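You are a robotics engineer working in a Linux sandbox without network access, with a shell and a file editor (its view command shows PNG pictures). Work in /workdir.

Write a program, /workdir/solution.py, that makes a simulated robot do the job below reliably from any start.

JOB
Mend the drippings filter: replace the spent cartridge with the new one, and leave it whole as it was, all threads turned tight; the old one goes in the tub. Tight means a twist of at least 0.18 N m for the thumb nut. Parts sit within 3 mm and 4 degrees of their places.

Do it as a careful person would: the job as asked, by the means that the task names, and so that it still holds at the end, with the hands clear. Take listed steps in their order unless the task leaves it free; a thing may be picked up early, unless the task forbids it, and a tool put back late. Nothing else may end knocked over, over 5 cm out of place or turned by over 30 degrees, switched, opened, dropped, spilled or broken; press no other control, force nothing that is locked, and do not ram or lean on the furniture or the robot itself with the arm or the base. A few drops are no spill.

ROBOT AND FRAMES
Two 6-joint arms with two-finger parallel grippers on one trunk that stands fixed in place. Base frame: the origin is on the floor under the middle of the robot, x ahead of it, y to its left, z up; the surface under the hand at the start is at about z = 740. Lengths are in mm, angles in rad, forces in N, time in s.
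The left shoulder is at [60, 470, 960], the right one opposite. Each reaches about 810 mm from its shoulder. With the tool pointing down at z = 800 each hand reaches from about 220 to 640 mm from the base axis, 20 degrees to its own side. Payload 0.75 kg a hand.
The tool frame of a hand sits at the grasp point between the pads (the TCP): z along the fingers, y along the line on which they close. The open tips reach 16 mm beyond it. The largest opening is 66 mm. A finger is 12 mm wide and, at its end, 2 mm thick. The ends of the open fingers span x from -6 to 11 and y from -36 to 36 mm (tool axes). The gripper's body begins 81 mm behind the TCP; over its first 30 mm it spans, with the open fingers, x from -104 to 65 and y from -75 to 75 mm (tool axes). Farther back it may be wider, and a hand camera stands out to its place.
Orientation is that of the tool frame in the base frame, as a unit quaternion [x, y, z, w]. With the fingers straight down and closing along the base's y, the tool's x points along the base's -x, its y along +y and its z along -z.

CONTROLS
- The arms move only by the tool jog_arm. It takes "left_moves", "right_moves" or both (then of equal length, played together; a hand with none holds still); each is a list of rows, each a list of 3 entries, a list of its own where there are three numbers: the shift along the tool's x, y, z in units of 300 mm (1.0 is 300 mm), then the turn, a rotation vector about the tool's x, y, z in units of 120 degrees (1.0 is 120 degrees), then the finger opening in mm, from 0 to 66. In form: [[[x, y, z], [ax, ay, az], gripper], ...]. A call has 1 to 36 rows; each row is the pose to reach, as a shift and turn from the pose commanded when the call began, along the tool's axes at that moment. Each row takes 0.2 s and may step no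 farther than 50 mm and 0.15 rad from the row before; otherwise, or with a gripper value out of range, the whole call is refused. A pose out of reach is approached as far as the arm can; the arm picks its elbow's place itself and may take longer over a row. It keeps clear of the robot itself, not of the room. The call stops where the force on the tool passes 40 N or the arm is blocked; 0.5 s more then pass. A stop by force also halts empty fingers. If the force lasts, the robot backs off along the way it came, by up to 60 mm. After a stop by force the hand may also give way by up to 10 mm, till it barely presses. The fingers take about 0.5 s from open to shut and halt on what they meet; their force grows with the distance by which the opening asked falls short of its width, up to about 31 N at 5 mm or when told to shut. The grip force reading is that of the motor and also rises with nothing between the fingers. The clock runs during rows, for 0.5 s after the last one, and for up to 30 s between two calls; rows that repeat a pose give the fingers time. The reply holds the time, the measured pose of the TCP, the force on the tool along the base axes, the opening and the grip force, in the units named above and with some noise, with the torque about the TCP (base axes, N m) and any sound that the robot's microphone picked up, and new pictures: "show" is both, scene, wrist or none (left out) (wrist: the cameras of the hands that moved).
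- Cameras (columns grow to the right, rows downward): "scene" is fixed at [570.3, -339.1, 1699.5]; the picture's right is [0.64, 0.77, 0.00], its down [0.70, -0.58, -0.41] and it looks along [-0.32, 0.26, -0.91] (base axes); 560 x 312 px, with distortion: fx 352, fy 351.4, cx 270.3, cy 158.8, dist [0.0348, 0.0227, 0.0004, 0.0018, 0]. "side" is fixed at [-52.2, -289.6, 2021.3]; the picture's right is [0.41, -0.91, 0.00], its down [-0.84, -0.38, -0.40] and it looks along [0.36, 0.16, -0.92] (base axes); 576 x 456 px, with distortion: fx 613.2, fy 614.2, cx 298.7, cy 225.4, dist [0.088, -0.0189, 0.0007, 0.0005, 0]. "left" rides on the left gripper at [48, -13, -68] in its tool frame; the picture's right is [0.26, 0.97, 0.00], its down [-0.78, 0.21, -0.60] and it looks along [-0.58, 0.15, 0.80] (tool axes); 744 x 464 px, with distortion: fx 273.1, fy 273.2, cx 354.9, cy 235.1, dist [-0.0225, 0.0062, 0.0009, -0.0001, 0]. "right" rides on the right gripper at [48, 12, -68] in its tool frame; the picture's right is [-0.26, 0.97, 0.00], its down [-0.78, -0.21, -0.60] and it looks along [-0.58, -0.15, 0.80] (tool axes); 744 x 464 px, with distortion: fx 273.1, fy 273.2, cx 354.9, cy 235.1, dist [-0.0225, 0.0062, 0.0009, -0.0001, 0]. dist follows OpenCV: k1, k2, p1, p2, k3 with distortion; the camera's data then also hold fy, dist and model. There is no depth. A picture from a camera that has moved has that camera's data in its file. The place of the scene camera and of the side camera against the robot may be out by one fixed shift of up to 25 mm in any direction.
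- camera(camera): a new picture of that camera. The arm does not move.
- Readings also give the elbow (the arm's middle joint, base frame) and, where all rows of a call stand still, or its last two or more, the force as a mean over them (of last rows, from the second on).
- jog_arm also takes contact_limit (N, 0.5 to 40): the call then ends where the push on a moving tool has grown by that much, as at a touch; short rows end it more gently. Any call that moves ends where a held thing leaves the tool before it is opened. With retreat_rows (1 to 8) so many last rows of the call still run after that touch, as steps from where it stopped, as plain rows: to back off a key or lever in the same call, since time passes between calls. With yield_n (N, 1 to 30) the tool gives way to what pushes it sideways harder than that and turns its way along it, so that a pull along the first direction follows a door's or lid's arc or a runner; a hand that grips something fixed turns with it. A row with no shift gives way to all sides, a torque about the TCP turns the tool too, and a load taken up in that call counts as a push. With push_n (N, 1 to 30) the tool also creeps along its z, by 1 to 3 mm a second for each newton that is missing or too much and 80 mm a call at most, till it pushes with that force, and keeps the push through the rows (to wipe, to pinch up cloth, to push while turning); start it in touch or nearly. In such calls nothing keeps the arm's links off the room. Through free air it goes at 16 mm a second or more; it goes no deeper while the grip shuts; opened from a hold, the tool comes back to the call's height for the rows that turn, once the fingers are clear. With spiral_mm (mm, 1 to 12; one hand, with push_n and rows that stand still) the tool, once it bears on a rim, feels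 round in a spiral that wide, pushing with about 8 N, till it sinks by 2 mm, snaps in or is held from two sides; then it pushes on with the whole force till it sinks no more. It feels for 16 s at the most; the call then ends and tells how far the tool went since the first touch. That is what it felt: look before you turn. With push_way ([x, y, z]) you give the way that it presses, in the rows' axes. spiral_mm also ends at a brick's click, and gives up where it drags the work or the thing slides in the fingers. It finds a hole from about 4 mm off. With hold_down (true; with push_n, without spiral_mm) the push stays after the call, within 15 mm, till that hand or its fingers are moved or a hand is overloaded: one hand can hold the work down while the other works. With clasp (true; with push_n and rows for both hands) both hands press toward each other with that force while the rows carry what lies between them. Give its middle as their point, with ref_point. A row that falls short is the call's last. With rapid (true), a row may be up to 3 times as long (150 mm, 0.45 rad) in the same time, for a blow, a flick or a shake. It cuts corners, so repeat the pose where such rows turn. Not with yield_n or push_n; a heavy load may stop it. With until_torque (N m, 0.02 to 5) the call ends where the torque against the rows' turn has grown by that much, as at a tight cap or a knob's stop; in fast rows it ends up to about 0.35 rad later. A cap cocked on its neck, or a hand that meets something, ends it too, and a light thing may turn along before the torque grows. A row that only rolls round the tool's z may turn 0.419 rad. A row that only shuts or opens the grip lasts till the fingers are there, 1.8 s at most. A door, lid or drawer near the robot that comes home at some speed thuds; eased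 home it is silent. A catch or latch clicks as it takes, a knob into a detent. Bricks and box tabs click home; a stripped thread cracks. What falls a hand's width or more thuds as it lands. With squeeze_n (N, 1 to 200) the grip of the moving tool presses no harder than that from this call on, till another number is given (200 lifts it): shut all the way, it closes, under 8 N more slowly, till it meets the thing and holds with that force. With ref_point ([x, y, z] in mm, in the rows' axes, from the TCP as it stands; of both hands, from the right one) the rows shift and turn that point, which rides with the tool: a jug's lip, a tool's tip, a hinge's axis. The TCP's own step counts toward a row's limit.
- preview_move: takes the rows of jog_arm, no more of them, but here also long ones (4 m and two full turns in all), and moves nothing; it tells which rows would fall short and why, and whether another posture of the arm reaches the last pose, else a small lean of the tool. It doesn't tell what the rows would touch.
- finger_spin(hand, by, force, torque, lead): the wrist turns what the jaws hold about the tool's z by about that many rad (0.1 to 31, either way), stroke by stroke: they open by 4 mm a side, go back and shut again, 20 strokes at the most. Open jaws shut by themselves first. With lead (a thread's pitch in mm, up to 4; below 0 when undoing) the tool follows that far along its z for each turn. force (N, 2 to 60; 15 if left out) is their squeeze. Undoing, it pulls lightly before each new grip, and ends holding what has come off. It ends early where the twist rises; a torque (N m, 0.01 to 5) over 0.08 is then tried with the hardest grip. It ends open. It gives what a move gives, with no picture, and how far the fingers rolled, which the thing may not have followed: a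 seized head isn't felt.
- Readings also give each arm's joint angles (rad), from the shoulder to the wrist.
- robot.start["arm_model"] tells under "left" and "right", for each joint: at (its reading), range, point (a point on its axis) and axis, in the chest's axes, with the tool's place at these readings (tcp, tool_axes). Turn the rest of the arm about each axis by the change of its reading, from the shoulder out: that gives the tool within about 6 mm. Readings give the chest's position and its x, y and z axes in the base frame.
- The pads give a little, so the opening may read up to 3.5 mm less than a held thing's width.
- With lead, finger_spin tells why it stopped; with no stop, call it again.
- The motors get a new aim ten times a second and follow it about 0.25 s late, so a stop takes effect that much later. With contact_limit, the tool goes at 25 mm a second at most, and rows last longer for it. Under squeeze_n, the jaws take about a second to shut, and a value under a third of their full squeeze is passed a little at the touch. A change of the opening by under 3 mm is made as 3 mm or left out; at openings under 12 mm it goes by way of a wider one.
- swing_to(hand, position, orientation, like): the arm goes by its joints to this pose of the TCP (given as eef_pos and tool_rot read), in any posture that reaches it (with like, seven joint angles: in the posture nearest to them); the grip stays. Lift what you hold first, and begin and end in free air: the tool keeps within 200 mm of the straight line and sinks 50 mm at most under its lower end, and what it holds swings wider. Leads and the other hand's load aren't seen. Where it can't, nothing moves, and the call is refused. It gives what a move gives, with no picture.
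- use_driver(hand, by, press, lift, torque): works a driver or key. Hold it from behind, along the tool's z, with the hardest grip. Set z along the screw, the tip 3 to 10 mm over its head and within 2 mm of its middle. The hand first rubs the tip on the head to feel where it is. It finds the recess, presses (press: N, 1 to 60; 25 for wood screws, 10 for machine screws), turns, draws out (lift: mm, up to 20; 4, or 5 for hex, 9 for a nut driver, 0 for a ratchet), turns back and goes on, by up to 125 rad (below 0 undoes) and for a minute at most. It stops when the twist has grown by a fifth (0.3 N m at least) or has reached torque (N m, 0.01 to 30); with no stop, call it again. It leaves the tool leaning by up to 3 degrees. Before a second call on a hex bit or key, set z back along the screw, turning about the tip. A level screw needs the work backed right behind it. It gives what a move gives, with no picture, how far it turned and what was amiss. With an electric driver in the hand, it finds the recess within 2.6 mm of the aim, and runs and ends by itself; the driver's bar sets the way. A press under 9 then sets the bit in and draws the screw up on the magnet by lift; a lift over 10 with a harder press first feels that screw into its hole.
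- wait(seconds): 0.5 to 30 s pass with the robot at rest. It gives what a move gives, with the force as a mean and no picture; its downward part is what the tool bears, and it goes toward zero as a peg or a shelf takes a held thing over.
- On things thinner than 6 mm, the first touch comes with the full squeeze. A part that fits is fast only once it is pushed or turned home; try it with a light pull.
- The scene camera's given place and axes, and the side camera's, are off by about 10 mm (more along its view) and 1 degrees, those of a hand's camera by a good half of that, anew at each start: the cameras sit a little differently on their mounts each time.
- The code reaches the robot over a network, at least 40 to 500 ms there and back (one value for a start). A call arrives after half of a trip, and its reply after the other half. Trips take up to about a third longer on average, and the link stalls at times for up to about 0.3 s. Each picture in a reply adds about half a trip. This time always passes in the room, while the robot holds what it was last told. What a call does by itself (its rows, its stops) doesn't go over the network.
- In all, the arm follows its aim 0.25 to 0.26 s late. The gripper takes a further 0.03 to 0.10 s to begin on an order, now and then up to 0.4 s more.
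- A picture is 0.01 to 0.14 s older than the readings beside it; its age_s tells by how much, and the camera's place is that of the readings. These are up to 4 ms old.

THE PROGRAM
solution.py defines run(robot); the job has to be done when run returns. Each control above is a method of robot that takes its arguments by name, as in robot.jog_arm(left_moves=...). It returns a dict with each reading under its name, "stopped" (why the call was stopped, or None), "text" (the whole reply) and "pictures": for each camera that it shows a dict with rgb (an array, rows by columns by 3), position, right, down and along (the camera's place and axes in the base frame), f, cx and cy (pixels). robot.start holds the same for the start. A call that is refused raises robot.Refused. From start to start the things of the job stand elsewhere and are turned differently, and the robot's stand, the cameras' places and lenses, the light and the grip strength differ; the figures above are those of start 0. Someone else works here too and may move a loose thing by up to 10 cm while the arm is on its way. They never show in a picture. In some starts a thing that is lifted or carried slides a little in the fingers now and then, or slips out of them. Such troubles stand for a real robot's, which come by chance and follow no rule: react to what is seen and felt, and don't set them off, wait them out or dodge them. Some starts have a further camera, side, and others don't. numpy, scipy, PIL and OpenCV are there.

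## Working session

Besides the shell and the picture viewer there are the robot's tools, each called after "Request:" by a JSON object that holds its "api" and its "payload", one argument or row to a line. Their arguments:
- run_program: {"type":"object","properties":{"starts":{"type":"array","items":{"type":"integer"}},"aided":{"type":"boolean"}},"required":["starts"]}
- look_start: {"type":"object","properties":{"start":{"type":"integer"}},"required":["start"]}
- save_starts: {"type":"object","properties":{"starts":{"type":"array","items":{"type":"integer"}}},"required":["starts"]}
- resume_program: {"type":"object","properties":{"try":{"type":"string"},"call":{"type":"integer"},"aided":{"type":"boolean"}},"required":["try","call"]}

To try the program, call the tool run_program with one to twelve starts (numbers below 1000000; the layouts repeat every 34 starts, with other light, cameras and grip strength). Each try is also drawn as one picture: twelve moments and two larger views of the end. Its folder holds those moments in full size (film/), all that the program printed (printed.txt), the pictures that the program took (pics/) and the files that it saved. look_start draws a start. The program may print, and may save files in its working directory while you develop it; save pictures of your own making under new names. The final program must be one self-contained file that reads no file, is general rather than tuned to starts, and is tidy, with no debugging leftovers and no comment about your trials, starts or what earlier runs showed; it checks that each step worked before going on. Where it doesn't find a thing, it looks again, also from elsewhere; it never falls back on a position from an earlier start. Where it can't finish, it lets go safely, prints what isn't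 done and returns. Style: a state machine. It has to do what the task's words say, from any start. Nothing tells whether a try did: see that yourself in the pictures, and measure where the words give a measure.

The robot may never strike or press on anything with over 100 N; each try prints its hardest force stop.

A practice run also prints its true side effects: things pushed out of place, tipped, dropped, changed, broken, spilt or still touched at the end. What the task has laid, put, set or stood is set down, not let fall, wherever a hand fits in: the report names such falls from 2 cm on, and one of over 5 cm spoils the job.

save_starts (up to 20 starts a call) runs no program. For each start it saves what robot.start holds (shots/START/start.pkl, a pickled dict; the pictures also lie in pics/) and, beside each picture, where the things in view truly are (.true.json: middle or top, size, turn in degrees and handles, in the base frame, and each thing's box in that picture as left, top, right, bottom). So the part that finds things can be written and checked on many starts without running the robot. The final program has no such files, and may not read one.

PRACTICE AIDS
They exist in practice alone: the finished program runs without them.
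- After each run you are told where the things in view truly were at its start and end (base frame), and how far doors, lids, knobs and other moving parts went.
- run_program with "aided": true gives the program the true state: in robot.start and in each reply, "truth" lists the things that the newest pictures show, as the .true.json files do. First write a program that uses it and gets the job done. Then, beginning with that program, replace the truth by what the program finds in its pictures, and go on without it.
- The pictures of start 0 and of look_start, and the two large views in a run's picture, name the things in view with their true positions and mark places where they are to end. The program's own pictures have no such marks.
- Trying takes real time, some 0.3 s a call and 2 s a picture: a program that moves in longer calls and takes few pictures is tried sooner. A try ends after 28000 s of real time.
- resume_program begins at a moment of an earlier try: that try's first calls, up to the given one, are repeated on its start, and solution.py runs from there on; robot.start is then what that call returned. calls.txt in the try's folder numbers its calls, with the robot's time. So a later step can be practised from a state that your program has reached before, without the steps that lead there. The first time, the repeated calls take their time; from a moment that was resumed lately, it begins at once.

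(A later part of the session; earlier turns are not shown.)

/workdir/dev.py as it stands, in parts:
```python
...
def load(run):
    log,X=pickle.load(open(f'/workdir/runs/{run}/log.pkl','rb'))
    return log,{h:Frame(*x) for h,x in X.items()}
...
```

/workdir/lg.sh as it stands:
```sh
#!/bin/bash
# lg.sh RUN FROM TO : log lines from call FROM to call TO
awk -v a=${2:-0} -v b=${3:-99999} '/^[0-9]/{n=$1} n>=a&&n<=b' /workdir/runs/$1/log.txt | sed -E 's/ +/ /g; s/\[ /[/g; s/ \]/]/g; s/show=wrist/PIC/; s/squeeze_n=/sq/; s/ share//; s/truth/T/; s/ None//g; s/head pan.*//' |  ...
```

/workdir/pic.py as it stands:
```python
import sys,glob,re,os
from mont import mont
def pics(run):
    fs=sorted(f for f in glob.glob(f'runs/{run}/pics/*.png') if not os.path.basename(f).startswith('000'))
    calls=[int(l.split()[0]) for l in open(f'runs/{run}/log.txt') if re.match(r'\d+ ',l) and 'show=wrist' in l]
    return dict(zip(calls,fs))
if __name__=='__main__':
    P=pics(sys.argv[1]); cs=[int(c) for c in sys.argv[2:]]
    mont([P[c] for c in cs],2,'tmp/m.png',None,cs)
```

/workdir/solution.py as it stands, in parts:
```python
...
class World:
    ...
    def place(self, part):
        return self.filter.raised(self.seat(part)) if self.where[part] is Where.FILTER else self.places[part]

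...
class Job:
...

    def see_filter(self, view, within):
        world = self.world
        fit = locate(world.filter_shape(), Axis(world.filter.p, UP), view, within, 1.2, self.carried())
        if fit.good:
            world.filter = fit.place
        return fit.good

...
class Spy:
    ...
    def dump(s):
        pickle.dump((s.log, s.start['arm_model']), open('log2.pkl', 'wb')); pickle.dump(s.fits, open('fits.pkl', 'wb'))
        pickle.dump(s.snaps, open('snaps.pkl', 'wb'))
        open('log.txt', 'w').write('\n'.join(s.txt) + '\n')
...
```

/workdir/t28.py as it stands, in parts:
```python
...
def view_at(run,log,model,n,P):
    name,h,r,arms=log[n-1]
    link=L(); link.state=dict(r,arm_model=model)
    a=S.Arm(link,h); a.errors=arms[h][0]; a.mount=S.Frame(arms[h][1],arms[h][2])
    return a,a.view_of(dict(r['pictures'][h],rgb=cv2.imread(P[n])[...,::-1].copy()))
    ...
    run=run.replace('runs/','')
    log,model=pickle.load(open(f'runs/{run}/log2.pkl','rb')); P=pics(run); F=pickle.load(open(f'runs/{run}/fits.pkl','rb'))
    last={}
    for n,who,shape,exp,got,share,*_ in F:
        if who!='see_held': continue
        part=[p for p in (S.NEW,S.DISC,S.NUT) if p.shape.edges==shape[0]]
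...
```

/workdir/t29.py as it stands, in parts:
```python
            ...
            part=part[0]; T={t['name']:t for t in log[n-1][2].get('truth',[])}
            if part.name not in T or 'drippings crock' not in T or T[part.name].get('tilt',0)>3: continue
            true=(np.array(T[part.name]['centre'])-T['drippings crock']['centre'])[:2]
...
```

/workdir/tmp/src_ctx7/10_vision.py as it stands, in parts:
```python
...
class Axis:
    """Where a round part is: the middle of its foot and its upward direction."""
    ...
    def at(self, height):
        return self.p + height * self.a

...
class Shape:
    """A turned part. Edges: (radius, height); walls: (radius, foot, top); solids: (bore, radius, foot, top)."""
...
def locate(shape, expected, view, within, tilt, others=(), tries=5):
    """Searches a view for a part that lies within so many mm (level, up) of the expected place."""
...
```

```bash
cd /workdir; sed -n '/^def refine/,/^def locate/p' src/10_vision.py; cat > t30.py <<'E'
import sys,pickle,numpy as np
import solution as S
from t28 import view_at
from pic import pics
out=[]
for run in sys.argv[1:]:
    run=run.replace('runs/','')
    log,model=pickle.load(open(f'runs/{run}/log2.pkl','rb')); F=pickle.load(open(f'runs/{run}/fits.pkl','rb')); P=pics(run)
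    by={}
    for f in F: by.setdefault(f[0],{})[f[1]]=f
    last={}
    for n,d in by.items():
        if 'see_held' in d and 'see_filter' in d:
            h=d['see_held']
            part=[p for p in (S.NEW,S.DISC,S.NUT,S.SLEEVE) if p.shape.edges==h[2][0]]
            if part and -5<h[4][0][2]-828-part[0].entry<10: last.setdefault(part[0],[]).append(n)
    for part,ns in last.items():
      for n in ns[-2:]:
        h,f=by[n]['see_held'],by[n]['see_filter']
        T={t['name']:t for t in log[n-1][2].get('truth',[])}
        if part.name not in T or 'drippings crock' not in T or T[part.name].get('tilt',0)>3: continue
        true=(np.array(T[part.name]['centre'])-T['drippings crock']['centre'])[:2]
        a,view=view_at(run,log,model,n,P); mid=h[4][0]+h[4][1]*part.height/2
        others=[(S.Shape(*s),S.Axis(*p)) for s,p in f[7]]
        res=[]
        for tilt in (1.2,0.5,0.3,0.2,0.1):
            fit=S.locate(S.Shape(*f[2]),S.Axis(*f[3]),view,f[8],tilt,others)
            res.append(np.r_[(mid-fit.place.at(mid[2]-fit.place.p[2]))[:2]-true,np.degrees(fit.place.a[:2]),fit.share])
        out.append((run,part.name,1/len(ns[-2:]),np.array(res)))
pickle.dump(out,open(f'tmp/t30_{sys.argv[1][5:]}.pkl','wb'))
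E
rm -f tmp/t30_*; OMP_NUM_THREADS=1 bash -c 'ls -d runs/03[1469]_* | xargs -P 6 -n 4 python3 t30.py'; python3 - <<'E'
import glob,pickle,numpy as np
np.set_printoptions(suppress=True,precision=2,linewidth=200)
O=sum([pickle.load(open(f,'rb')) for f in glob.glob('/workdir/tmp/t30_*')],[])
for k in sorted({o[1] for o in O}):
    w=np.array([o[2] for o in O if o[1]==k]); R=np.array([o[3] for o in O if o[1]==k])
    print(k,len(w),'err',np.sqrt(np.average((R[...,:2]**2).mean(2),0,w)),'tilt',np.sqrt(np.average((R[...,2:4]**2).mean(2),0,w)),'share',np.average(R[...,4],0,w),R[...,4].min(0))
E
```

```text
def refine(shape, place, views, expected, loose, tilt, others=(), reaches=(5, 3, 2, 1.5)):
    """Pulls a part's place onto the edges. It is expected within loose mm and tilt degrees of a place."""
    pivot = shape.edges[0][1]
    firm = np.r_[np.ones(3) / loose, np.ones(2) / math.radians(tilt)]
    for reach in reaches:
        u, v = across(place.a)
        middle = place.at(pivot)
        rows, misses, weights, count = [], [], [], 0
        for view in views:
            points, tangents = shape.outline(place, view, others)
            pixels, normals = view.normals(points, tangents)
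            seen = view.shows(pixels)
            if seen.sum() < 4:
                continue
            points, pixels, normals = points[seen], pixels[seen], normals[seen]
            offset, slope = view.find_edges(pixels, normals, reach)
            moves = list(np.eye(3)) + [np.cross(u, points - middle), np.cross(v, points - middle)]
            rows.append(np.array([((view.project(points + 1e-3 * m) - pixels) * normals).sum(1) * 1e3 for m in moves]).T)
            misses.append(offset)
            aligned = view.edge_score(pixels + normals * offset[:, None], normals, 0.8) > 0.08
            weights.append(slope ** 2 / (slope ** 2 + EDGE_SLOPE ** 2) * aligned)
            count += len(points)
        if count < 8:
            return Fit(place, 0.0, 0)
        rows, misses, weights = np.vstack(rows), np.concatenate(misses), np.concatenate(weights)
        lean = np.cross(place.a, expected.a)
        pull = np.r_[expected.at(pivot) - middle, lean @ u, lean @ v]
        step = np.zeros(5)
        for scale in (reach, reach / 2, reach / 3, reach / 3):
            trust = weights / (1 + ((misses - rows @ step) / scale) ** 2) ** 2
            normal = rows.T @ (rows * trust[:, None]) + np.diag(firm ** 2)
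            step = np.linalg.solve(normal, rows.T @ (trust * misses) + firm ** 2 * pull)
        axis = turn(step[3] * u + step[4] * v) @ place.a
        place = Axis(middle + step[:3] - pivot * axis, axis)
    agreeing = weights / (1 + ((misses - rows @ step) / 0.8) ** 4)
    return Fit(place, float(agreeing.mean()), count)


def locate(shape, expected, view, within, tilt, others=(), tries=5):
clamp disc 57 err [0.93 0.61 0.53 0.55 0.58] tilt [0.69 0.37 0.16 0.07 0.02] share [0.7  0.69 0.68 0.67 0.67] [0.63 0.62 0.61 0.61 0.6 ]
hopper sleeve 69 err [0.7  0.53 0.54 0.55 0.56] tilt [0.56 0.14 0.05 0.02 0.01] share [0.7  0.68 0.68 0.68 0.68] [0.53 0.53 0.53 0.52 0.52]
new cartridge 55 err [0.61 0.5  0.52 0.56 0.61] tilt [0.5  0.3  0.16 0.08 0.02] share [0.7  0.7  0.69 0.68 0.68] [0.59 0.57 0.53 0.5  0.5 ]
thumb nut 51 err [0.84 0.57 0.5  0.51 0.53] tilt [0.6  0.34 0.16 0.07 0.02] share [0.71 0.7  0.7  0.69 0.69] [0.64 0.64 0.64 0.63 0.63]
```

```bash
cd /workdir; cat t23.py; python3 t23.py runs/036_* runs/039_*; ./lg.sh 039_start40 476 500 130 | grep -v -E "T (hopp|spent|clamp|thumb|new)"
```

```text
import sys,re,pickle,numpy as np
np.set_printoptions(suppress=True,precision=2)
def un(x):
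    if isinstance(x,list): return [un(v) for v in x]
    if isinstance(x,tuple) and x and isinstance(x[0],str) and x[0][:1]=='#':
        if x[0]=='#dict': return {un(a):un(b) for a,b in x[1]}
        return {k:un(v) for k,v in x[1].items()} if isinstance(x[1],dict) else x[1]
    return x
SE={'hopper sleeve':(-8.2,8),'strainer basket':(76.5,25.5),'filter lid':(97,8)}; A={k:[] for k in SE}
for r in sys.argv[1:]:
    S=[(n,s,un(d)) for n,s,d in pickle.load(open(r+'/snaps.pkl','rb'))]; L,_=pickle.load(open(r+'/log2.pkl','rb'))
    def truth(n):
        T={}
        for e in L[:n]:
            for t in e[2].get('truth',[]) if e[2].get('pictures') else []:
                if 'centre' in t: T[t['name']]=np.array(t['centre'][:2])
        return T
    for i,(n,s,d) in enumerate(S[:-1]):
        m=d[0]['move']
        if s=='RELEASE' and m['to']=='FILTER' and m['part'] in SE:
            p=m['part']; seat,g=SE[p]; w0,w1=d[1],S[i+1][2][1]; y=np.radians(m['put_yaw']); side=1 if m['arm']=='left' else -1
            B=np.array([[-np.cos(y),-np.sin(y)],[-np.sin(y)*side,np.cos(y)*side]])
            at=lambda a,h:(a['p']+h*a['a'])[:2]
            seen=at(w1['places'][p],g); T=truth(S[i+1][0]); T0=truth(n)
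            A[p].append(np.r_[B@(seen-at(w0['filter'],seat+g)),B@(T[p]-T['drippings crock']),B@(T0[p]-T0['drippings crock']),B@(seen-w1['filter']['p'][:2]),B@w0['filter']['a'][:2]*105])
for p,v in A.items(): v=np.array(v); print(p,len(v),'seen-aimed | true final | true at last look | seen-crock(vertical) | tilt*105\n  ',v.mean(0),'\n  ',v.std(0))
hopper sleeve 22 seen-aimed | true final | true at last look | seen-crock(vertical) | tilt*105
   [ 0.71  0.14  0.2   0.19 -0.82  0.31  0.11  0.02 -0.23 -0.79] 
   [0.62 0.61 0.59 0.73 0.72 0.51 0.47 0.51 0.82 0.88]
strainer basket 21 seen-aimed | true final | true at last look | seen-crock(vertical) | tilt*105
   [ 0.21 -0.08  0.45 -0.03 -0.2   0.07 -0.37 -0.02 -0.78  0.28] 
   [0.53 0.43 0.91 0.79 0.68 0.96 0.31 0.23 0.54 0.56]
filter lid 21 seen-aimed | true final | true at last look | seen-crock(vertical) | tilt*105
   [ 0.14 -0.05  0.36 -0.09 -0.06  0.07 -0.72  0.14 -0.09 -0.2 ] 
   [0.67 0.45 1.17 1.14 0.97 0.82 0.5  0.51 0.4  0.22]
476 l 3 t 863.6 [422.3 60.8 998.1] [9.9 -11.] F [-12 14 -6] Tz -0.02 roll -0.02 gap 56.0 
477 l 1 PIC t 864.6 [422.5 60.4 997.8] [9.9 -11.] F [-11 13 -6] Tz 0.01 roll -0.02 gap 56.0 
 fit see_filter 0.68/239 [421. 62.7 827.4] [-0.1 -0.1] moved [0. 0.6 -0.4] 
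478 l 12 t 868.4 [475.4 229.4 820.7] [10.5 -10.3] F [3 -1 5] Tz -0.07 roll -0.39 gap 56.0 
479 l 1 PIC t 869.4 [475.2 229.7 820.4] [10.5 -10.3] F [3 -2 4] Tz -0.04 roll -0.39 gap 56.0 
 fit see 0.76/185 [473.5 231.2 739.5] [0.1 -0.1] moved [0. 0.5 0.] 
480 l 3 t 871.6 [475. 230.2 794.6] [10.4 -10.4] F [2 -2 5] Tz -0.08 roll -0.41 gap 56.0 
481 l 1 PIC t 872.6 [474.7 230.3 794.1] [10.4 -10.4] F [2 0 4] Tz -0.06 roll -0.41 gap 56.0 
 fit see 0.73/188 [473.7 230.8 739.2] [-0.1 0.2] moved [0.3 -0.4 -0.4] 
== GRASP filter lid rise -0.2
482 l 3 t 874.4 [475.2 230.4 778.3] [10.7 -10.5] F [2 0 5] Tz -0.1 roll -0.42 gap 56.0 
483 l 2 sq200 t 876.2 [475.3 229.9 777.8] [10.7 -10.8] F [3 -2 10] Tz -0.18 roll -0.43 gap 28.7 
484 l 4 t 877.9 [474.3 230.5 801.5] [10.5 -10.7] F [-1 0 -9] Tz 0.08 roll -0.42 gap 28.7 
485 l 1 PIC t 878.8 [474.7 230.4 802.1] [10.6 -10.7] F [-2 0 -9] Tz 0.04 roll -0.42 gap 28.7 
 T filter lid [475.0, 235.0, 784.0] -54.0 0
 fit see_held 0.70/151 [473.7 231.4 763.5] [-0.1 0.1] moved [0.6 -0. 2.5] 
== MOUNT filter lid rise -0.2
486 l 15 t 883.1 [421.6 61.5 989.5] [10. -11.2] F [2 -2 4] Tz -0.02 roll -0.02 gap 28.7 
487 l 1 PIC t 884.1 [421.4 61.7 988.6] [10. -11.2] F [3 -2 4] Tz -0.02 roll -0.02 gap 28.7 
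 T filter lid [425.0, 64.0, 969.0] -57.0 0
 fit see_held 0.70/153 [420.7 62.7 950.2] [0.3 -0.3] moved [0.1 -0.2 2.7] 
488 l 3 t 885.9 [421.4 61.8 973.] [10.1 -11.2] F [2 -2 4] Tz 0.05 roll -0.02 gap 28.7 
489 l 1 t 886.9 [421.5 61.5 973.] [10.1 -11.4] F [4 -6 -7] Tz 0.04 roll -0.02 gap 28.7 
490 l 1 t 887.8 [421.8 61.8 978.6] [10.6 -11.9] F [15 -16 1] Tz 0.05 roll -0.03 gap 28.7 
491 l 1 t 888.8 [421.6 61.7 973.9] [10.2 -11.5] F [-8 8 -3] Tz -0.03 roll -0.01 gap 28.7 
492 l 1 PIC t 889.8 [421.7 61.7 973.6] [10.2 -11.5] F [-8 8 -2] Tz -0.03 roll -0.01 gap 28.7 
 T filter lid [425.0, 64.0, 954.0] -57.0 0
 fit see_held 0.68/152 [421. 62.5 935.1] [0.2 0.1] moved [-0. 0. 2.5] 
493 l 3 t 891.6 [422.1 62. 965.8] [10.3 -11.5] F [2 -2 5] Tz 0.03 roll -0.02 gap 28.7 
494 l 3 t 893.1 [423.5 60.5 964.] [10.8 -12.] F [7 -6 16] Tz 0.0 roll -0.02 gap 28.7 
495 l 1 t 894.1 [421.6 61.9 964.3] [10.2 -11.8] F [1 -2 -6] Tz 0.0 roll -0.04 gap 28.7 
== RELEASE filter lid rise -0.2
496 l 1 t 895.1 [421.3 62. 964.7] [10.1 -11.8] F [0 -1 -3] Tz 0.03 roll -0.04 gap 28.7 
497 l 2 sq200 t 896.5 [421.6 62.2 965.] [10.2 -11.8] F [2 -2 0] Tz 0.01 roll -0.04 gap 55.7 
498 l 4 t 898.1 [421.7 62. 1007.9] [10.4 -12.1] F [-1 0 -8] Tz -0.02 roll -0.04 gap 55.7 
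499 l 1 PIC t 899.0 [421.9 61.9 1008.7] [10.5 -12.2] F [-2 1 -7] Tz -0.02 roll -0.04 gap 55.7 
 T filter lid [425.0, 65.0, 945.0] -58.0 0
 fit see_filter 0.76/153 [419.4 63.5 828.9] [0.6 -0.2] moved [-1.5 0.8 1.4] 
 fit see 0.77/184 [420.4 63.2 925.8] [0.4 -0.3] moved [-0.1 -0. -0.1] 
== CHOOSE rise -0.2
== FINISH filter lid rise -0.2
500 l 18 t 904.2 [239.7 380.5 1089.6] [-0.1 -0.2] F [7 -5 5] Tz 0.02 roll 0.17 gap 65.8 
== cpu 77.41
```

```bash
cd /workdir && ls && wc -l src/*.py && cat mk.sh && grep -n "1\.2" src/50_job.py
```

```text
__pycache__
base.py
bx.py
bx.sh
dev.py
dv.py
ed.py
ex.py
fake.py
fin.py
fing.py
fing2.py
geo.py
lg.sh
mk.sh
mont.py
moved.py
pic.py
pics
rs.sh
runs
shots
solution.py
src
start0
t1.py
t10.py
t11.py
t12.py
t13.py
t14.py
t15.py
t16.py
t17.py
t18.py
t19.py
t2.py
t20.py
t21.py
t22.py
t23.py
t24.py
t25.py
t26.py
t27.py
t28.py
t29.py
t3.py
t30.py
t4.py
t5.py
t6.py
t7.py
t8.py
t9.py
tight.py
tmc.py
tmp
tplan.py
x1.py
x2.py
x3.py
x4.py
x5.py
  444 src/10_vision.py
  403 src/20_arm.py
  172 src/30_parts.py
  216 src/40_world.py
  624 src/50_job.py
   85 src/90_dev.py
 1944 total
#!/bin/bash
cd /workdir; cat src/[1-5]*.py > solution.py; [ "$1" = final ] || cat src/90_dev.py >> solution.py; python3 -m py_compile solution.py && wc -l solution.py
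154:        fit = locate(world.filter_shape(), Axis(world.filter.p, UP), view, within, 1.2, self.carried())
166:        fit = locate(part.shape, expected, view, (3, 2.5) if mounted else within, 1.2, world.hiding(part) + self.carried())
339:        if any(locate(thing.shape, seat, view, (8, 5), 1.2, world.hiding()).sure for view in views):
399:        for _ in range(math.ceil((NUT_TRAVEL - world.rise + 1.2) / THREAD_PITCH * np.pi / STROKE)):
549:            arm.settle(self.holding(self.guide(seat + height + 1)), 0.6, self.held.p, 1.2)
```

```bash
cd /workdir && cat src/50_job.py
```

```text
# ------------------------------------------------------------------ the job

class State(Enum):
    SURVEY = auto()
    CHOOSE = auto()
    SEARCH = auto()
    APPROACH = auto()
    UNSCREW = auto()
    GRASP = auto()
    SET_DOWN = auto()
    MOUNT = auto()
    RELEASE = auto()
    TIGHTEN = auto()
    RECOVER = auto()
    FINISH = auto()
    GIVE_UP = auto()
    DONE = auto()


class Stopped(Exception):
    """The robot broke off a move, or the fingers don't hold what they should."""


ASSEMBLY = (NEW, DISC, NUT, SLEEVE, BASKET, LID)
MOST_SETBACKS, MOST_REPEATS = 30, 5
STROKE, THREAD_PITCH, SPIN_HEIGHT, SPIN_OPENING = 2.6, 1.0, 18.5, 42
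SLIPPING_SQUEEZE, FULL_SQUEEZE = 16, 200
TIGHT, AMPLE = 0.26, 0.31  # twists as read, with the wrist's friction in them
CREEP = 0.6                # how far the wide parts shift toward the arm as they seat
OVER_ALL = 275.0           # the fingers' height over the table that clears whatever stands on it


class Job:
    """The state machine. Each state is a method that returns the next state."""

    def __init__(self, robot):
        self.link = Link(robot)
        self.arms = [Arm(self.link, name) for name in ("left", "right")]
        self.world = World()
        self.arm = None       # the arm that is out over the table
        self.move = None      # the carry under way
        self.held = None      # the carried part's place in the tool's frame
        self.missing = None   # the filter or the tub, while it isn't where it was
        self.redo = None      # a part that has to come off the filter again
        self.setbacks = []
        self.failure = None   # why the job is being given up

    def run(self):
        state = State.SURVEY
        while state is not State.DONE:
            state = self.step(state)

    def step(self, state):
        try:
            return getattr(self, state.name.lower())()
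        except (Stopped, self.link.robot.Refused) as trouble:
            return self.setback(str(trouble), State.RECOVER)

    def setback(self, why, state=State.CHOOSE):
        self.setbacks.append(why)
        too_often = self.setbacks.count(why) > MOST_REPEATS or len(self.setbacks) > MOST_SETBACKS
        return State.GIVE_UP if too_often or self.failure else state

    def lose(self, thing):
        if thing in (Where.FILTER, Where.TUB):
            self.missing = thing
        else:
            self.world.lose(thing)
        return self.setback(f"the {thing.name.lower()} isn't where it was")

    # moving

    def go(self, *goals, **options):
        if not self.arm.go(*goals, **options):
            raise Stopped(self.link.state["stopped"])
        self.check_hold()

    def holds(self):
        width = self.move.grip.width
        return abs(self.arm.gap - width) < min(4, 0.6 * width)

    def check_hold(self):
        if self.held and not self.holds():
            raise Stopped(f"the {self.move.part.name} left the fingers")

    def travel(self, goal):
        load = foot_points(self.move.part, self.held) if self.held else np.zeros((0, 3))
        self.go(*self.world.route(self.arm, self.arm.eased(goal), load))

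    def rise(self, by, step=20):
        self.go(self.arm.eased(self.arm.tool.shifted(by * UP)), step=step)

    def close_in(self, goal):
        """Brings the open fingers down round a part, from right over it."""
        arm = self.arm
        above = arm.tool.p[2] - goal.p[2]
        if above > 5:
            arm.settle(arm.reachable(goal.shifted(above * UP)), 2.5, height=4, tries=3)
            self.go(arm.reachable(goal), step=10)
        arm.settle(arm.reachable(goal), 0.9, tries=3)

    def use(self, arm):
        """Gives the table to one arm, or to none."""
        if self.arm is not None and self.arm is not arm:
            self.arm.opening = 66
            self.travel(self.arm.rest)
        self.arm = arm

    def let_go(self):
        """Opens the fingers and draws them straight up."""
        self.arm.relax()
        self.arm.grip(self.move.grip.opening)
        self.held, self.world.askew = None, False
        self.rise(HOVER)

    def grasping(self, place, yaw):
        """The tool's frame that takes the part at a place."""
        grasp = self.move.grip.tool(np.zeros(3), pointing(yaw, self.move.lean), self.arm.side)
        return Frame(place.p, swing(UP, place.a)) @ grasp

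    def holding(self, place):
        """The tool's frame that has the held part at a place."""
        R = pointing(self.move.put_yaw, self.move.lean)
        R = swing(R @ self.held.a, place.a) @ R
        return self.arm.reachable(Frame(place.p - R @ self.held.p, R), self.held.p)

    def height_over(self, place):
        return ((self.arm.tool @ self.held).p - place.p) @ place.a

    def tips_below(self):
        """How far the fingertips reach below the held part's foot."""
        return max(0, TIP - self.held.p[2])

    def lower(self, place, step, lowest):
        """Lowers the held part toward a place, step by step, till it bears on something; gives its height then."""
        asked = height = self.height_over(place)
        while asked > lowest:
            asked, before, last = max(asked - (step if height - asked < 4 else 4), lowest), self.arm.push, height
            self.go(self.holding(place.raised(asked)), step=6, free=False)
            height = self.height_over(place)
            if self.arm.push > max(15, before + 8) or (height - asked >= 4 and last - height < 2):
                break
        return height

    # seeing

    def carried(self):
        return [(self.move.part.shape, self.arm.tool @ self.held)] if self.held else []

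    def see_filter(self, view, within):
        world = self.world
        fit = locate(world.filter_shape(), Axis(world.filter.p, UP), view, within, 1.2, self.carried())
        if fit.good:
            world.filter = fit.place
        return fit.good

    def see(self, part, view, within):
        """Finds a part anew near its known place, and gives what is amiss: the part, the filter under it, or nothing."""
        world = self.world
        mounted = world.where[part] is Where.FILTER
        if mounted and not self.see_filter(view, within):
            return Where.FILTER
        expected = world.place(part) if mounted else Axis(world.place(part).p, UP)
        fit = locate(part.shape, expected, view, (3, 2.5) if mounted else within, 1.2, world.hiding(part) + self.carried())
        if not fit.good:
            return part
        world.places[part] = fit.place
        if part is NUT and mounted:
            world.rise = (fit.place.p - world.filter.p) @ world.filter.a - NUT.seat
        return None

    def see_held(self, view, slid=-2.5):
        """Measures how the part sits in the fingers, where it may have slid."""
        tool = self.arm.tool
        fit = locate(self.move.part.shape, (tool @ self.held).raised(slid), view, (5, 7.5), 1.5)
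        if fit.good:
            self.held = tool.inverse() @ fit.place

    def sees_tipped(self, view):
        """Whether the held part has turned about the line between the pads."""
        tool, band = self.arm.tool, self.move.grip.band
        place = tool @ self.held
        axes = turn(np.outer(np.radians([0, -20, 20, -45, 45]), tool.R[:, 1])) @ place.a
        fits = [locate(self.move.part.shape, Axis(place.at(band + 3) - band * a, a), view, (4, 6), 8, tries=3) for a in axes]
        level = [fit.share for fit in fits if degrees_between(fit.place.a, place.a) < 9]
        return any(fit.good and fit.share > max(level, default=0) + 0.1 for fit in fits)

    def spot(self, shape, views, levels, others, taken):
        """Where the views agree on a shape that stands on one of the levels, away from the places that are taken."""
        fits = [fit for view in views for level in levels for fit in scan(shape, view, level, others)
                if fit.sure and all(np.linalg.norm((fit.place.p - foot)[:2]) > 25 for foot in taken)]
        votes = [sum(other.share - 0.4 for other in fits if np.linalg.norm(other.place.p - fit.place.p) < 20)
                 + fit.count / 1e4 for fit in fits]
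        return fits[np.argmax(votes)].place if fits else None

    def spot_part(self, part, views):
        world = self.world
        under = [NUT] * (part is DISC)
        taken = [world.places[other].p for other in world.parts(Where.TABLE) + world.parts(Where.TUB) if other not in under]
        levels = [world.table] + [world.table + other.height for other in under]
        place = self.spot(part.shape, views, levels, world.hiding(), taken + [world.filter.p])
        if place:
            in_tub = world.tub is not None and np.linalg.norm(place.p - world.tub) < 55
            world.where[part], world.places[part] = Where.TUB if in_tub else Where.TABLE, place
        return bool(place)

    # SURVEY: the cameras' mounts, the arms' errors, and what is where

    def survey(self):
        world, shots, sightings = self.world, [], []

        def shoot(frame):
            self.go(frame)
            shots.append((self.arm, self.arm.q, self.arm.look()))
            return shots[-1][2]

        for self.arm in self.arms:
            self.go(self.arm.rest)
        for self.arm in self.arms:
            self.calibrate()
            for frame in self.arm.overviews():
                view = shoot(frame)
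                world.filter = world.filter or find_whole_filter(view)
                if world.filter:
                    break
            self.go(self.arm.rest)
        for self.arm in self.arms if world.filter else ():
            for yaw, lean, far in ((35, 15, 200), (0, 0, 160), (-35, 15, 200)):
                frame = self.arm.lookout(world.filter.p + (LID.entry + 10) * UP, yaw, lean, far)
                step = frame and find_whole_filter(shoot(frame))
                if step:
                    world.filter = step
                    sightings.append((self.arm, self.arm.q, self.arm.tool.inverse() @ step))
            self.go(self.arm.rest)
        self.arm = None
        if not sightings:
            world.filter = None
            return self.setback("the filter wasn't found", State.SURVEY)
        world.filter = fit_joint_errors(self.arms, sightings)
        for arm, q, view in shots:
            view.frame = arm.true_tool(q, arm.errors) @ arm.mount
        views = [view for _, _, view in shots]
        world.table = world.filter.p[2] - STEP_HEIGHT
        world.bare = find_bare_table(views, world.table)
        world.leaflet = find_leaflet(views, world.table)
        world.tub = find_tub(views, world.table, world.hiding())
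        self.missing = Where.TUB if world.tub is None else None
        self.spot_part(NEW, views)
        return State.CHOOSE

    def calibrate(self):
        arm = self.arm
        for yaw in (25, 0, 50):
            self.go(Frame(np.array([270, 290 * arm.side, 1090.0]), pointing(-yaw * arm.side)))
            shots = [(arm.grip(opening), arm.picture()) for opening in (44, 66)]
            arm.mount, share = find_mount(NOMINAL_MOUNT[arm.name], [(picture, gap) for gap, picture in shots[::-1]])
            if share > 0.8:
                break

    # CHOOSE: the next part, and how to carry it

    def next_step(self):
        world = self.world
        if self.held and (self.missing or self.redo or self.failure):
            return self.move.part, Where.TABLE
        if self.redo and world.where[self.redo] is Where.FILTER:
            return self.redo, Where.TABLE
        if world.where[SPENT] is Where.FILTER:
            part = self.move.part if self.held else max(world.parts(Where.FILTER), key=lambda part: part.seat + part.height)
            return part, Where.TUB if part is SPENT else Where.TABLE
        if world.where[SPENT] is not Where.TUB:
            return SPENT, Where.TUB
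        for part in ASSEMBLY:
            if world.where[part] is not Where.FILTER or (part is NUT and not world.tight):
                return part, Where.FILTER
        return None, None

    def choose(self):
        world = self.world
        if world.bare is None:
            return State.SURVEY
        if not self.held and (self.missing or world.parts(Where.LOST)):
            return State.SEARCH
        part, to = self.next_step()
        if part is None:
            return State.FINISH
        move = world.plan(part, to, self.arms, self.move)
        if move is None:
            move = None if self.held else world.make_room(part, to, self.arms, self.move)
            if self.setback(f"the {part.name} is out of reach") is State.GIVE_UP or move is None:
                return State.GIVE_UP
        self.move = move
        return self.put_state() if self.held else State.APPROACH

    def put_state(self):
        return State.MOUNT if self.move.to is Where.FILTER else State.SET_DOWN

    # SEARCH: for what has been moved or dropped, first round its last place and then all over the table

    def search(self):
        world = self.world
        thing = self.missing or world.parts(Where.LOST)[0]
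        views = []
        for arm, frame in self.lookouts(world.last_seen(thing)):
            if self.arm is not None and self.arm.tool.p[2] < world.table + OVER_ALL - 10:
                self.rise(world.table + OVER_ALL - self.arm.tool.p[2], step=35)
            self.use(arm)
            arm.opening = 66
            frame = frame.shifted(max(0, world.table + OVER_ALL - frame.p[2]) * UP)
            self.travel(frame.shifted(world.headroom(arm, frame, np.zeros((0, 3))) * UP))
            views.append(arm.look())
            if len(views) > 1 and self.recognise(thing, views[-3:]):
                return State.CHOOSE
        return self.setback(f"the {thing.name.lower()} wasn't found")

    def lookouts(self, point):
        arms = self.arms if point is None else sorted(self.arms, key=lambda arm: np.linalg.norm(point - arm.chain.shoulder))
        for arm in arms:
            near = [arm.lookout(point, yaw, 0, 380) for yaw in (25, -25, 0) if point is not None]
            for frame in near + arm.overviews():
                if frame:
                    yield arm, frame

    def recognise(self, thing, views):
        world = self.world
        if thing is Where.TUB:
            tub = find_tub(views, world.table, world.hiding())
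            world.tub, self.missing = (world.tub, thing) if tub is None else (tub, None)
            return tub is not None
        if thing is Where.FILTER:
            place = self.spot(world.filter_shape(), views, [world.table + STEP_HEIGHT], (), ())
            world.filter, self.missing = (place, None) if place else (world.filter, thing)
            return bool(place)
        if self.spot_part(thing, views):
            return True
        seat = world.filter.raised(world.seat(thing))
        if any(locate(thing.shape, seat, view, (8, 5), 1.2, world.hiding()).sure for view in views):
            world.where[thing] = Where.FILTER
        return world.where[thing] is Where.FILTER

    # APPROACH: the open fingers come down round the part, guided by the hand's camera

    def approach(self):
        world, move = self.world, self.move
        part, arm = move.part, move.arm
        self.use(arm)
        arm.opening = move.grip.opening
        if move.to is Where.FILTER and not part.on_rod:
            self.travel(self.grasping(world.filter.raised(part.entry + 25), move.put_yaw))
            if not self.see_filter(arm.look(), (18, 12)):
                return self.lose(Where.FILTER)
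        self.travel(self.grasping(world.place(part), move.pick_yaw).shifted(HOVER * UP))
        amiss = self.see(part, arm.look(), (20, 12))
        if not amiss:
            self.go(arm.reachable(self.grasping(world.places[part].raised(16), move.pick_yaw)), step=15)
            amiss = self.see(part, arm.look(), (5, 5))
        if amiss:
            return self.lose(amiss)
        if world.grip(part) != move.grip:
            return self.setback(f"the {part.name} lies otherwise than it did")
        if part is NUT and world.where[NUT] is Where.FILTER:
            if move.to is Where.FILTER:
                return State.TIGHTEN
            if not world.nut_free:
                return State.UNSCREW
        return State.GRASP

    # UNSCREW and TIGHTEN: strokes of the last joint, with the nut pressed down so that the crock stays put

    def take_nut(self, roll, squeeze, inward=0.0):
        """Grips the nut with the last joint at an angle; the nut lies so many mm toward the pads' middle."""
        arm, world = self.arm, self.world
        arm.grip(SPIN_OPENING)
        arm.roll(roll)
        R = swing(arm.tool.R[:, 2], -UP) @ arm.tool.R
        self.close_in(Frame(world.filter.p + (world.seat(NUT) + SPIN_HEIGHT) * UP - inward * R[:, 0], R))
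        arm.grip(0, squeeze)
        if not self.holds():
            raise Stopped("the fingers missed the thumb nut")
        return arm.q

    def count_turn(self, turned):
        self.world.rise = np.clip(self.world.rise + turned * THREAD_PITCH / (2 * np.pi), 0, NUT_TRAVEL)

    def ease_nut(self):
        """After a stroke: checks where the crock stands, and takes the strain out of the joints."""
        self.see_filter(self.arm.look(), (8, 3))
        self.arm.relax()

    def leave_nut(self):
        self.arm.grip(NUT.grip.opening)
        self.arm.roll(0)
        self.rise(HOVER / 2)

    def unscrew(self):
        arm, world = self.arm, self.world
        for _ in range(math.ceil((NUT_TRAVEL - world.rise + 1.2) / THREAD_PITCH * np.pi / STROKE)):
            arm.press(self.take_nut(-STROKE, FULL_SQUEEZE), 7)
            if world.rise < 1.5:
                arm.roll(0.6 - STROKE, 0.1)
            world.tight = False
            arm.roll(STROKE)
            self.count_turn(2 * STROKE)
            self.ease_nut()
        self.leave_nut()
        world.nut_free = True
        return State.APPROACH

    def tighten(self):
        arm, world = self.arm, self.world
        world.nut_free = resists = False
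        while world.rise > (1.5 if resists else 0):
            arm.press(self.take_nut(STROKE, SLIPPING_SQUEEZE), 6)
            resists = arm.roll(-STROKE, 0.41 if world.rise > 1.5 else 0.25, until_torque=0.1)["stopped"]
            self.count_turn(min(arm.rolled - STROKE, -1.5))
            self.ease_nut()
        drawn_up = any(self.draw_up(roll) for roll in (STROKE, STROKE - 0.8, STROKE))
        self.leave_nut()
        amiss = self.see(NUT, arm.look(), (8, 5))
        if amiss:
            return self.lose(amiss)
        world.tight = drawn_up and world.rise < 2
        if not world.tight and world.rise > 3.5:
            self.redo = NUT
        return State.CHOOSE if world.tight else self.setback("the thumb nut doesn't come tight")

    def draw_up(self, roll):
        """Turns the seated nut on in small steps, but not for long where the pads slip; True if it came tight."""
        arm, twists, twist, most, steps = self.arm, [0.0, 0.0], 0.0, 0.0, 14
        arm.press(self.take_nut(roll, FULL_SQUEEZE, 1.0), 9)
        lowest = self.world.filter.p[2] + NUT.seat + SPIN_HEIGHT - 5
        while steps and most < AMPLE and arm.rolled > -STROKE and arm.tool.p[2] > lowest:
            arm.roll(arm.rolled - (0.15 if twist < 0.13 and twists[-1] < 0.17 else 0.05), 0.05, pause=3)
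            twists.append(arm.reading("ft_torque")[2])
            twist = np.mean(twists[-3:])
            most = max(most, twist)
            steps -= most > 0.2
        self.ease_nut()
        return most >= TIGHT

    # GRASP: take hold, and lift the part clear

    def grasp(self):
        world, move, arm = self.world, self.move, self.arm
        part = move.part
        place, mounted = world.places[part], world.where[part] is Where.FILTER
        self.close_in(self.grasping(place, move.pick_yaw))
        arm.grip(0)
        if not self.holds():
            world.failed.append([part, arm, move.lean, move.pick_yaw])
            raise Stopped(f"the fingers missed the {part.name}")
        tool = arm.tool
        lift = (ROD_TIP if part.on_rod else world.top(part)) - world.seat(part) + 10 if mounted else 25
        if part is NUT and mounted:
            self.go(arm.reachable(tool.shifted(8 * place.a)), step=6, free=False)
            if (arm.tool.p - tool.p) @ place.a < 4:
                world.nut_free = False
                raise Stopped("the thumb nut is still on its thread")
        self.held = tool.inverse() @ place
        world.where[part] = Where.HAND
        self.go(arm.reachable(tool.shifted(lift * place.a), self.held.p), step=12)
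        self.see_held(arm.look())
        return self.put_state()

    # SET_DOWN, MOUNT and RELEASE

    def set_down(self):
        world, move = self.world, self.move
        spot = Axis(move.foot, UP)
        on_nut = move.to is Where.TABLE and spot.p[2] > world.table + NUT.height / 2
        over = self.holding(spot.raised(60 if move.to is Where.TUB else 45 if on_nut else 25))
        self.travel(over.shifted(-25 * on_nut * over.R[:, 0]))
        view = self.arm.look()
        self.see_held(view)
        if move.to is Where.TUB and not shows_tub(view, move.foot, self.carried()):
            return self.lose(Where.TUB)
        if on_nut:
            if self.see(NUT, view, (20, 8)):
                return self.lose(NUT)
            spot = Axis(world.places[NUT].at(NUT.height), UP)
            self.go(self.holding(spot.raised(20)), step=15)
            self.arm.settle(self.holding(spot.raised(8)), 1.5, self.held.p, 3, tries=3)
        else:
            self.go(self.holding(spot.raised(8 + self.tips_below())), step=15)
        self.lower(spot, 5, -28)
        return State.RELEASE

    def guide(self, height):
        """The place at a height on the line along which the held part goes on."""
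        outward = -pointing(self.move.put_yaw)[:, 0] * (0 if self.move.part.on_rod else CREEP)
        return Axis(self.world.filter.at(height) + outward, self.world.filter.a)

    def mount(self):
        world, move, arm = self.world, self.move, self.arm
        part = move.part
        seat, clear = part.seat + NUT_TRAVEL * (part is NUT), max(world.top(), part.entry) + 18
        self.travel(self.holding(self.guide(clear)))
        view = arm.look()
        self.see_held(view)
        if part.on_rod and not self.see_filter(view, (18, 12)):
            return self.lose(Where.FILTER)
        for _ in range(4):
            self.line_up()
            if self.put_on(seat):
                return State.RELEASE
            if world.askew:
                break
        self.go(self.holding(self.guide(clear)), step=12)
        self.redo = part
        world.failed.append([part, arm, move.lean, move.put_yaw])
        return self.setback(f"the {part.name} doesn't go on")

    def line_up(self):
        """Brings the held part just over what guides it, and onto the filter's axis."""
        arm, part = self.arm, self.move.part

        def goal():
            way = arm.arc(self.held.p) if part.on_rod else UP
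            return self.holding(self.guide(part.entry)).shifted(4 * way / way[2])

        self.go(goal(), step=12)
        for _ in range(3):
            arm.settle(goal(), 0.5, self.held.p, tries=4)
            self.check_hold()
            view = arm.look()
            self.see_held(view)
            if part.on_rod or part is SLEEVE:
                self.see_filter(view, (4, 4))
            if np.linalg.norm(arm.miss(goal(), self.held.p)[:2]) < 0.7:
                break

    def put_on(self, seat):
        """Lowers the held part as far as it goes; True if it went down to its seat."""
        arm, part = self.arm, self.move.part
        if part.on_rod:
            arm.dip(8, self.held.p)
        self.lower(self.guide(seat), 8, -8)
        if part.on_rod:
            view = arm.look()
            self.world.askew = self.sees_tipped(view)
            if self.world.askew:
                return False
            self.see_held(view, 2.5)
        height = self.height_over(self.guide(seat))
        seated = -4.5 < height < min(4.5, 0.55 * (part.entry - seat)) + self.tips_below()
        if seated and not part.on_rod:
            arm.settle(self.holding(self.guide(seat + height + 1)), 0.6, self.held.p, 1.2)
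        return seated

    def release(self):
        world, move, arm = self.world, self.move, self.arm
        part = move.part
        self.check_hold()
        world.places[part], world.where[part], self.redo = arm.tool @ self.held, move.to, None
        if part is NUT:
            world.rise, world.nut_free = NUT_TRAVEL, True
        self.let_go()
        if self.failure:
            return State.GIVE_UP
        aimed, why = world.place(part), f"the {part.name} doesn't sit true"
        within = 2.2 + 0.5 * self.setbacks.count(why)
        for lift in (0, 20):
            if lift:
                self.rise(lift)
            amiss = self.see(part, arm.look(), (8, 6))
            if not amiss and (move.to is not Where.FILTER or self.sits_true(part, aimed, within)):
                return State.CHOOSE
        if amiss:
            return self.lose(amiss)
        self.redo = part
        return self.setback(why)

    def sits_true(self, part, aimed, within):
        """Whether a part that has been put on is seen on the filter's axis, upright and down on its seat."""
        seen, guided = self.world.places[part], min(part.entry - part.seat, part.height)
        off = seen.at(guided) - (self.world.place(part) if part.on_rod else aimed).at(guided)
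        centred = math.hypot(*off[:2]) < (2 * within if part.on_rod else within)
        return centred and abs(off[2]) < within + 1 and degrees_between(seen.a, UP) < within + 1

    # RECOVER, FINISH and GIVE_UP

    def recover(self):
        arm, world = self.arm, self.world
        if self.move is None or arm is None:
            return State.CHOOSE
        if self.held:
            arm.grip(0)
            if self.holds():
                self.rise(20)
                return State.CHOOSE
            world.places[self.move.part] = arm.tool @ self.held
            world.lose(self.move.part)
        self.let_go()
        return State.CHOOSE

    def finish(self):
        self.use(None)
        print("The new cartridge is in, the filter is whole and tight, and the spent one is in the tub.")
        return State.DONE

    def give_up(self):
        world, first = self.world, self.failure is None
        self.failure = self.failure or self.setbacks[-1]
        if first and self.held and self.holds():
            return State.CHOOSE
        try:
            if self.held and self.holds():
                self.lower(Axis(np.r_[(self.arm.tool @ self.held).p[:2], world.table], UP), 8, -10)
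            if self.move and self.arm:
                self.let_go()
                self.use(None)
        except (Stopped, self.link.robot.Refused) as trouble:
            print(f"The hand couldn't be drawn back: {trouble}.")
        undone = ["the spent cartridge isn't in the tub"] * (world.where[SPENT] is not Where.TUB)
        undone += [f"the {part.name} isn't on the filter" for part in ASSEMBLY if world.where[part] is not Where.FILTER]
        undone += ["the thumb nut isn't tight"] * (not world.tight)
        print(f"Given up, as {self.failure}. Not done: {'; '.join(undone) or 'the last check'}.")
        return State.DONE


def run(robot):
    Job(robot).run()
```

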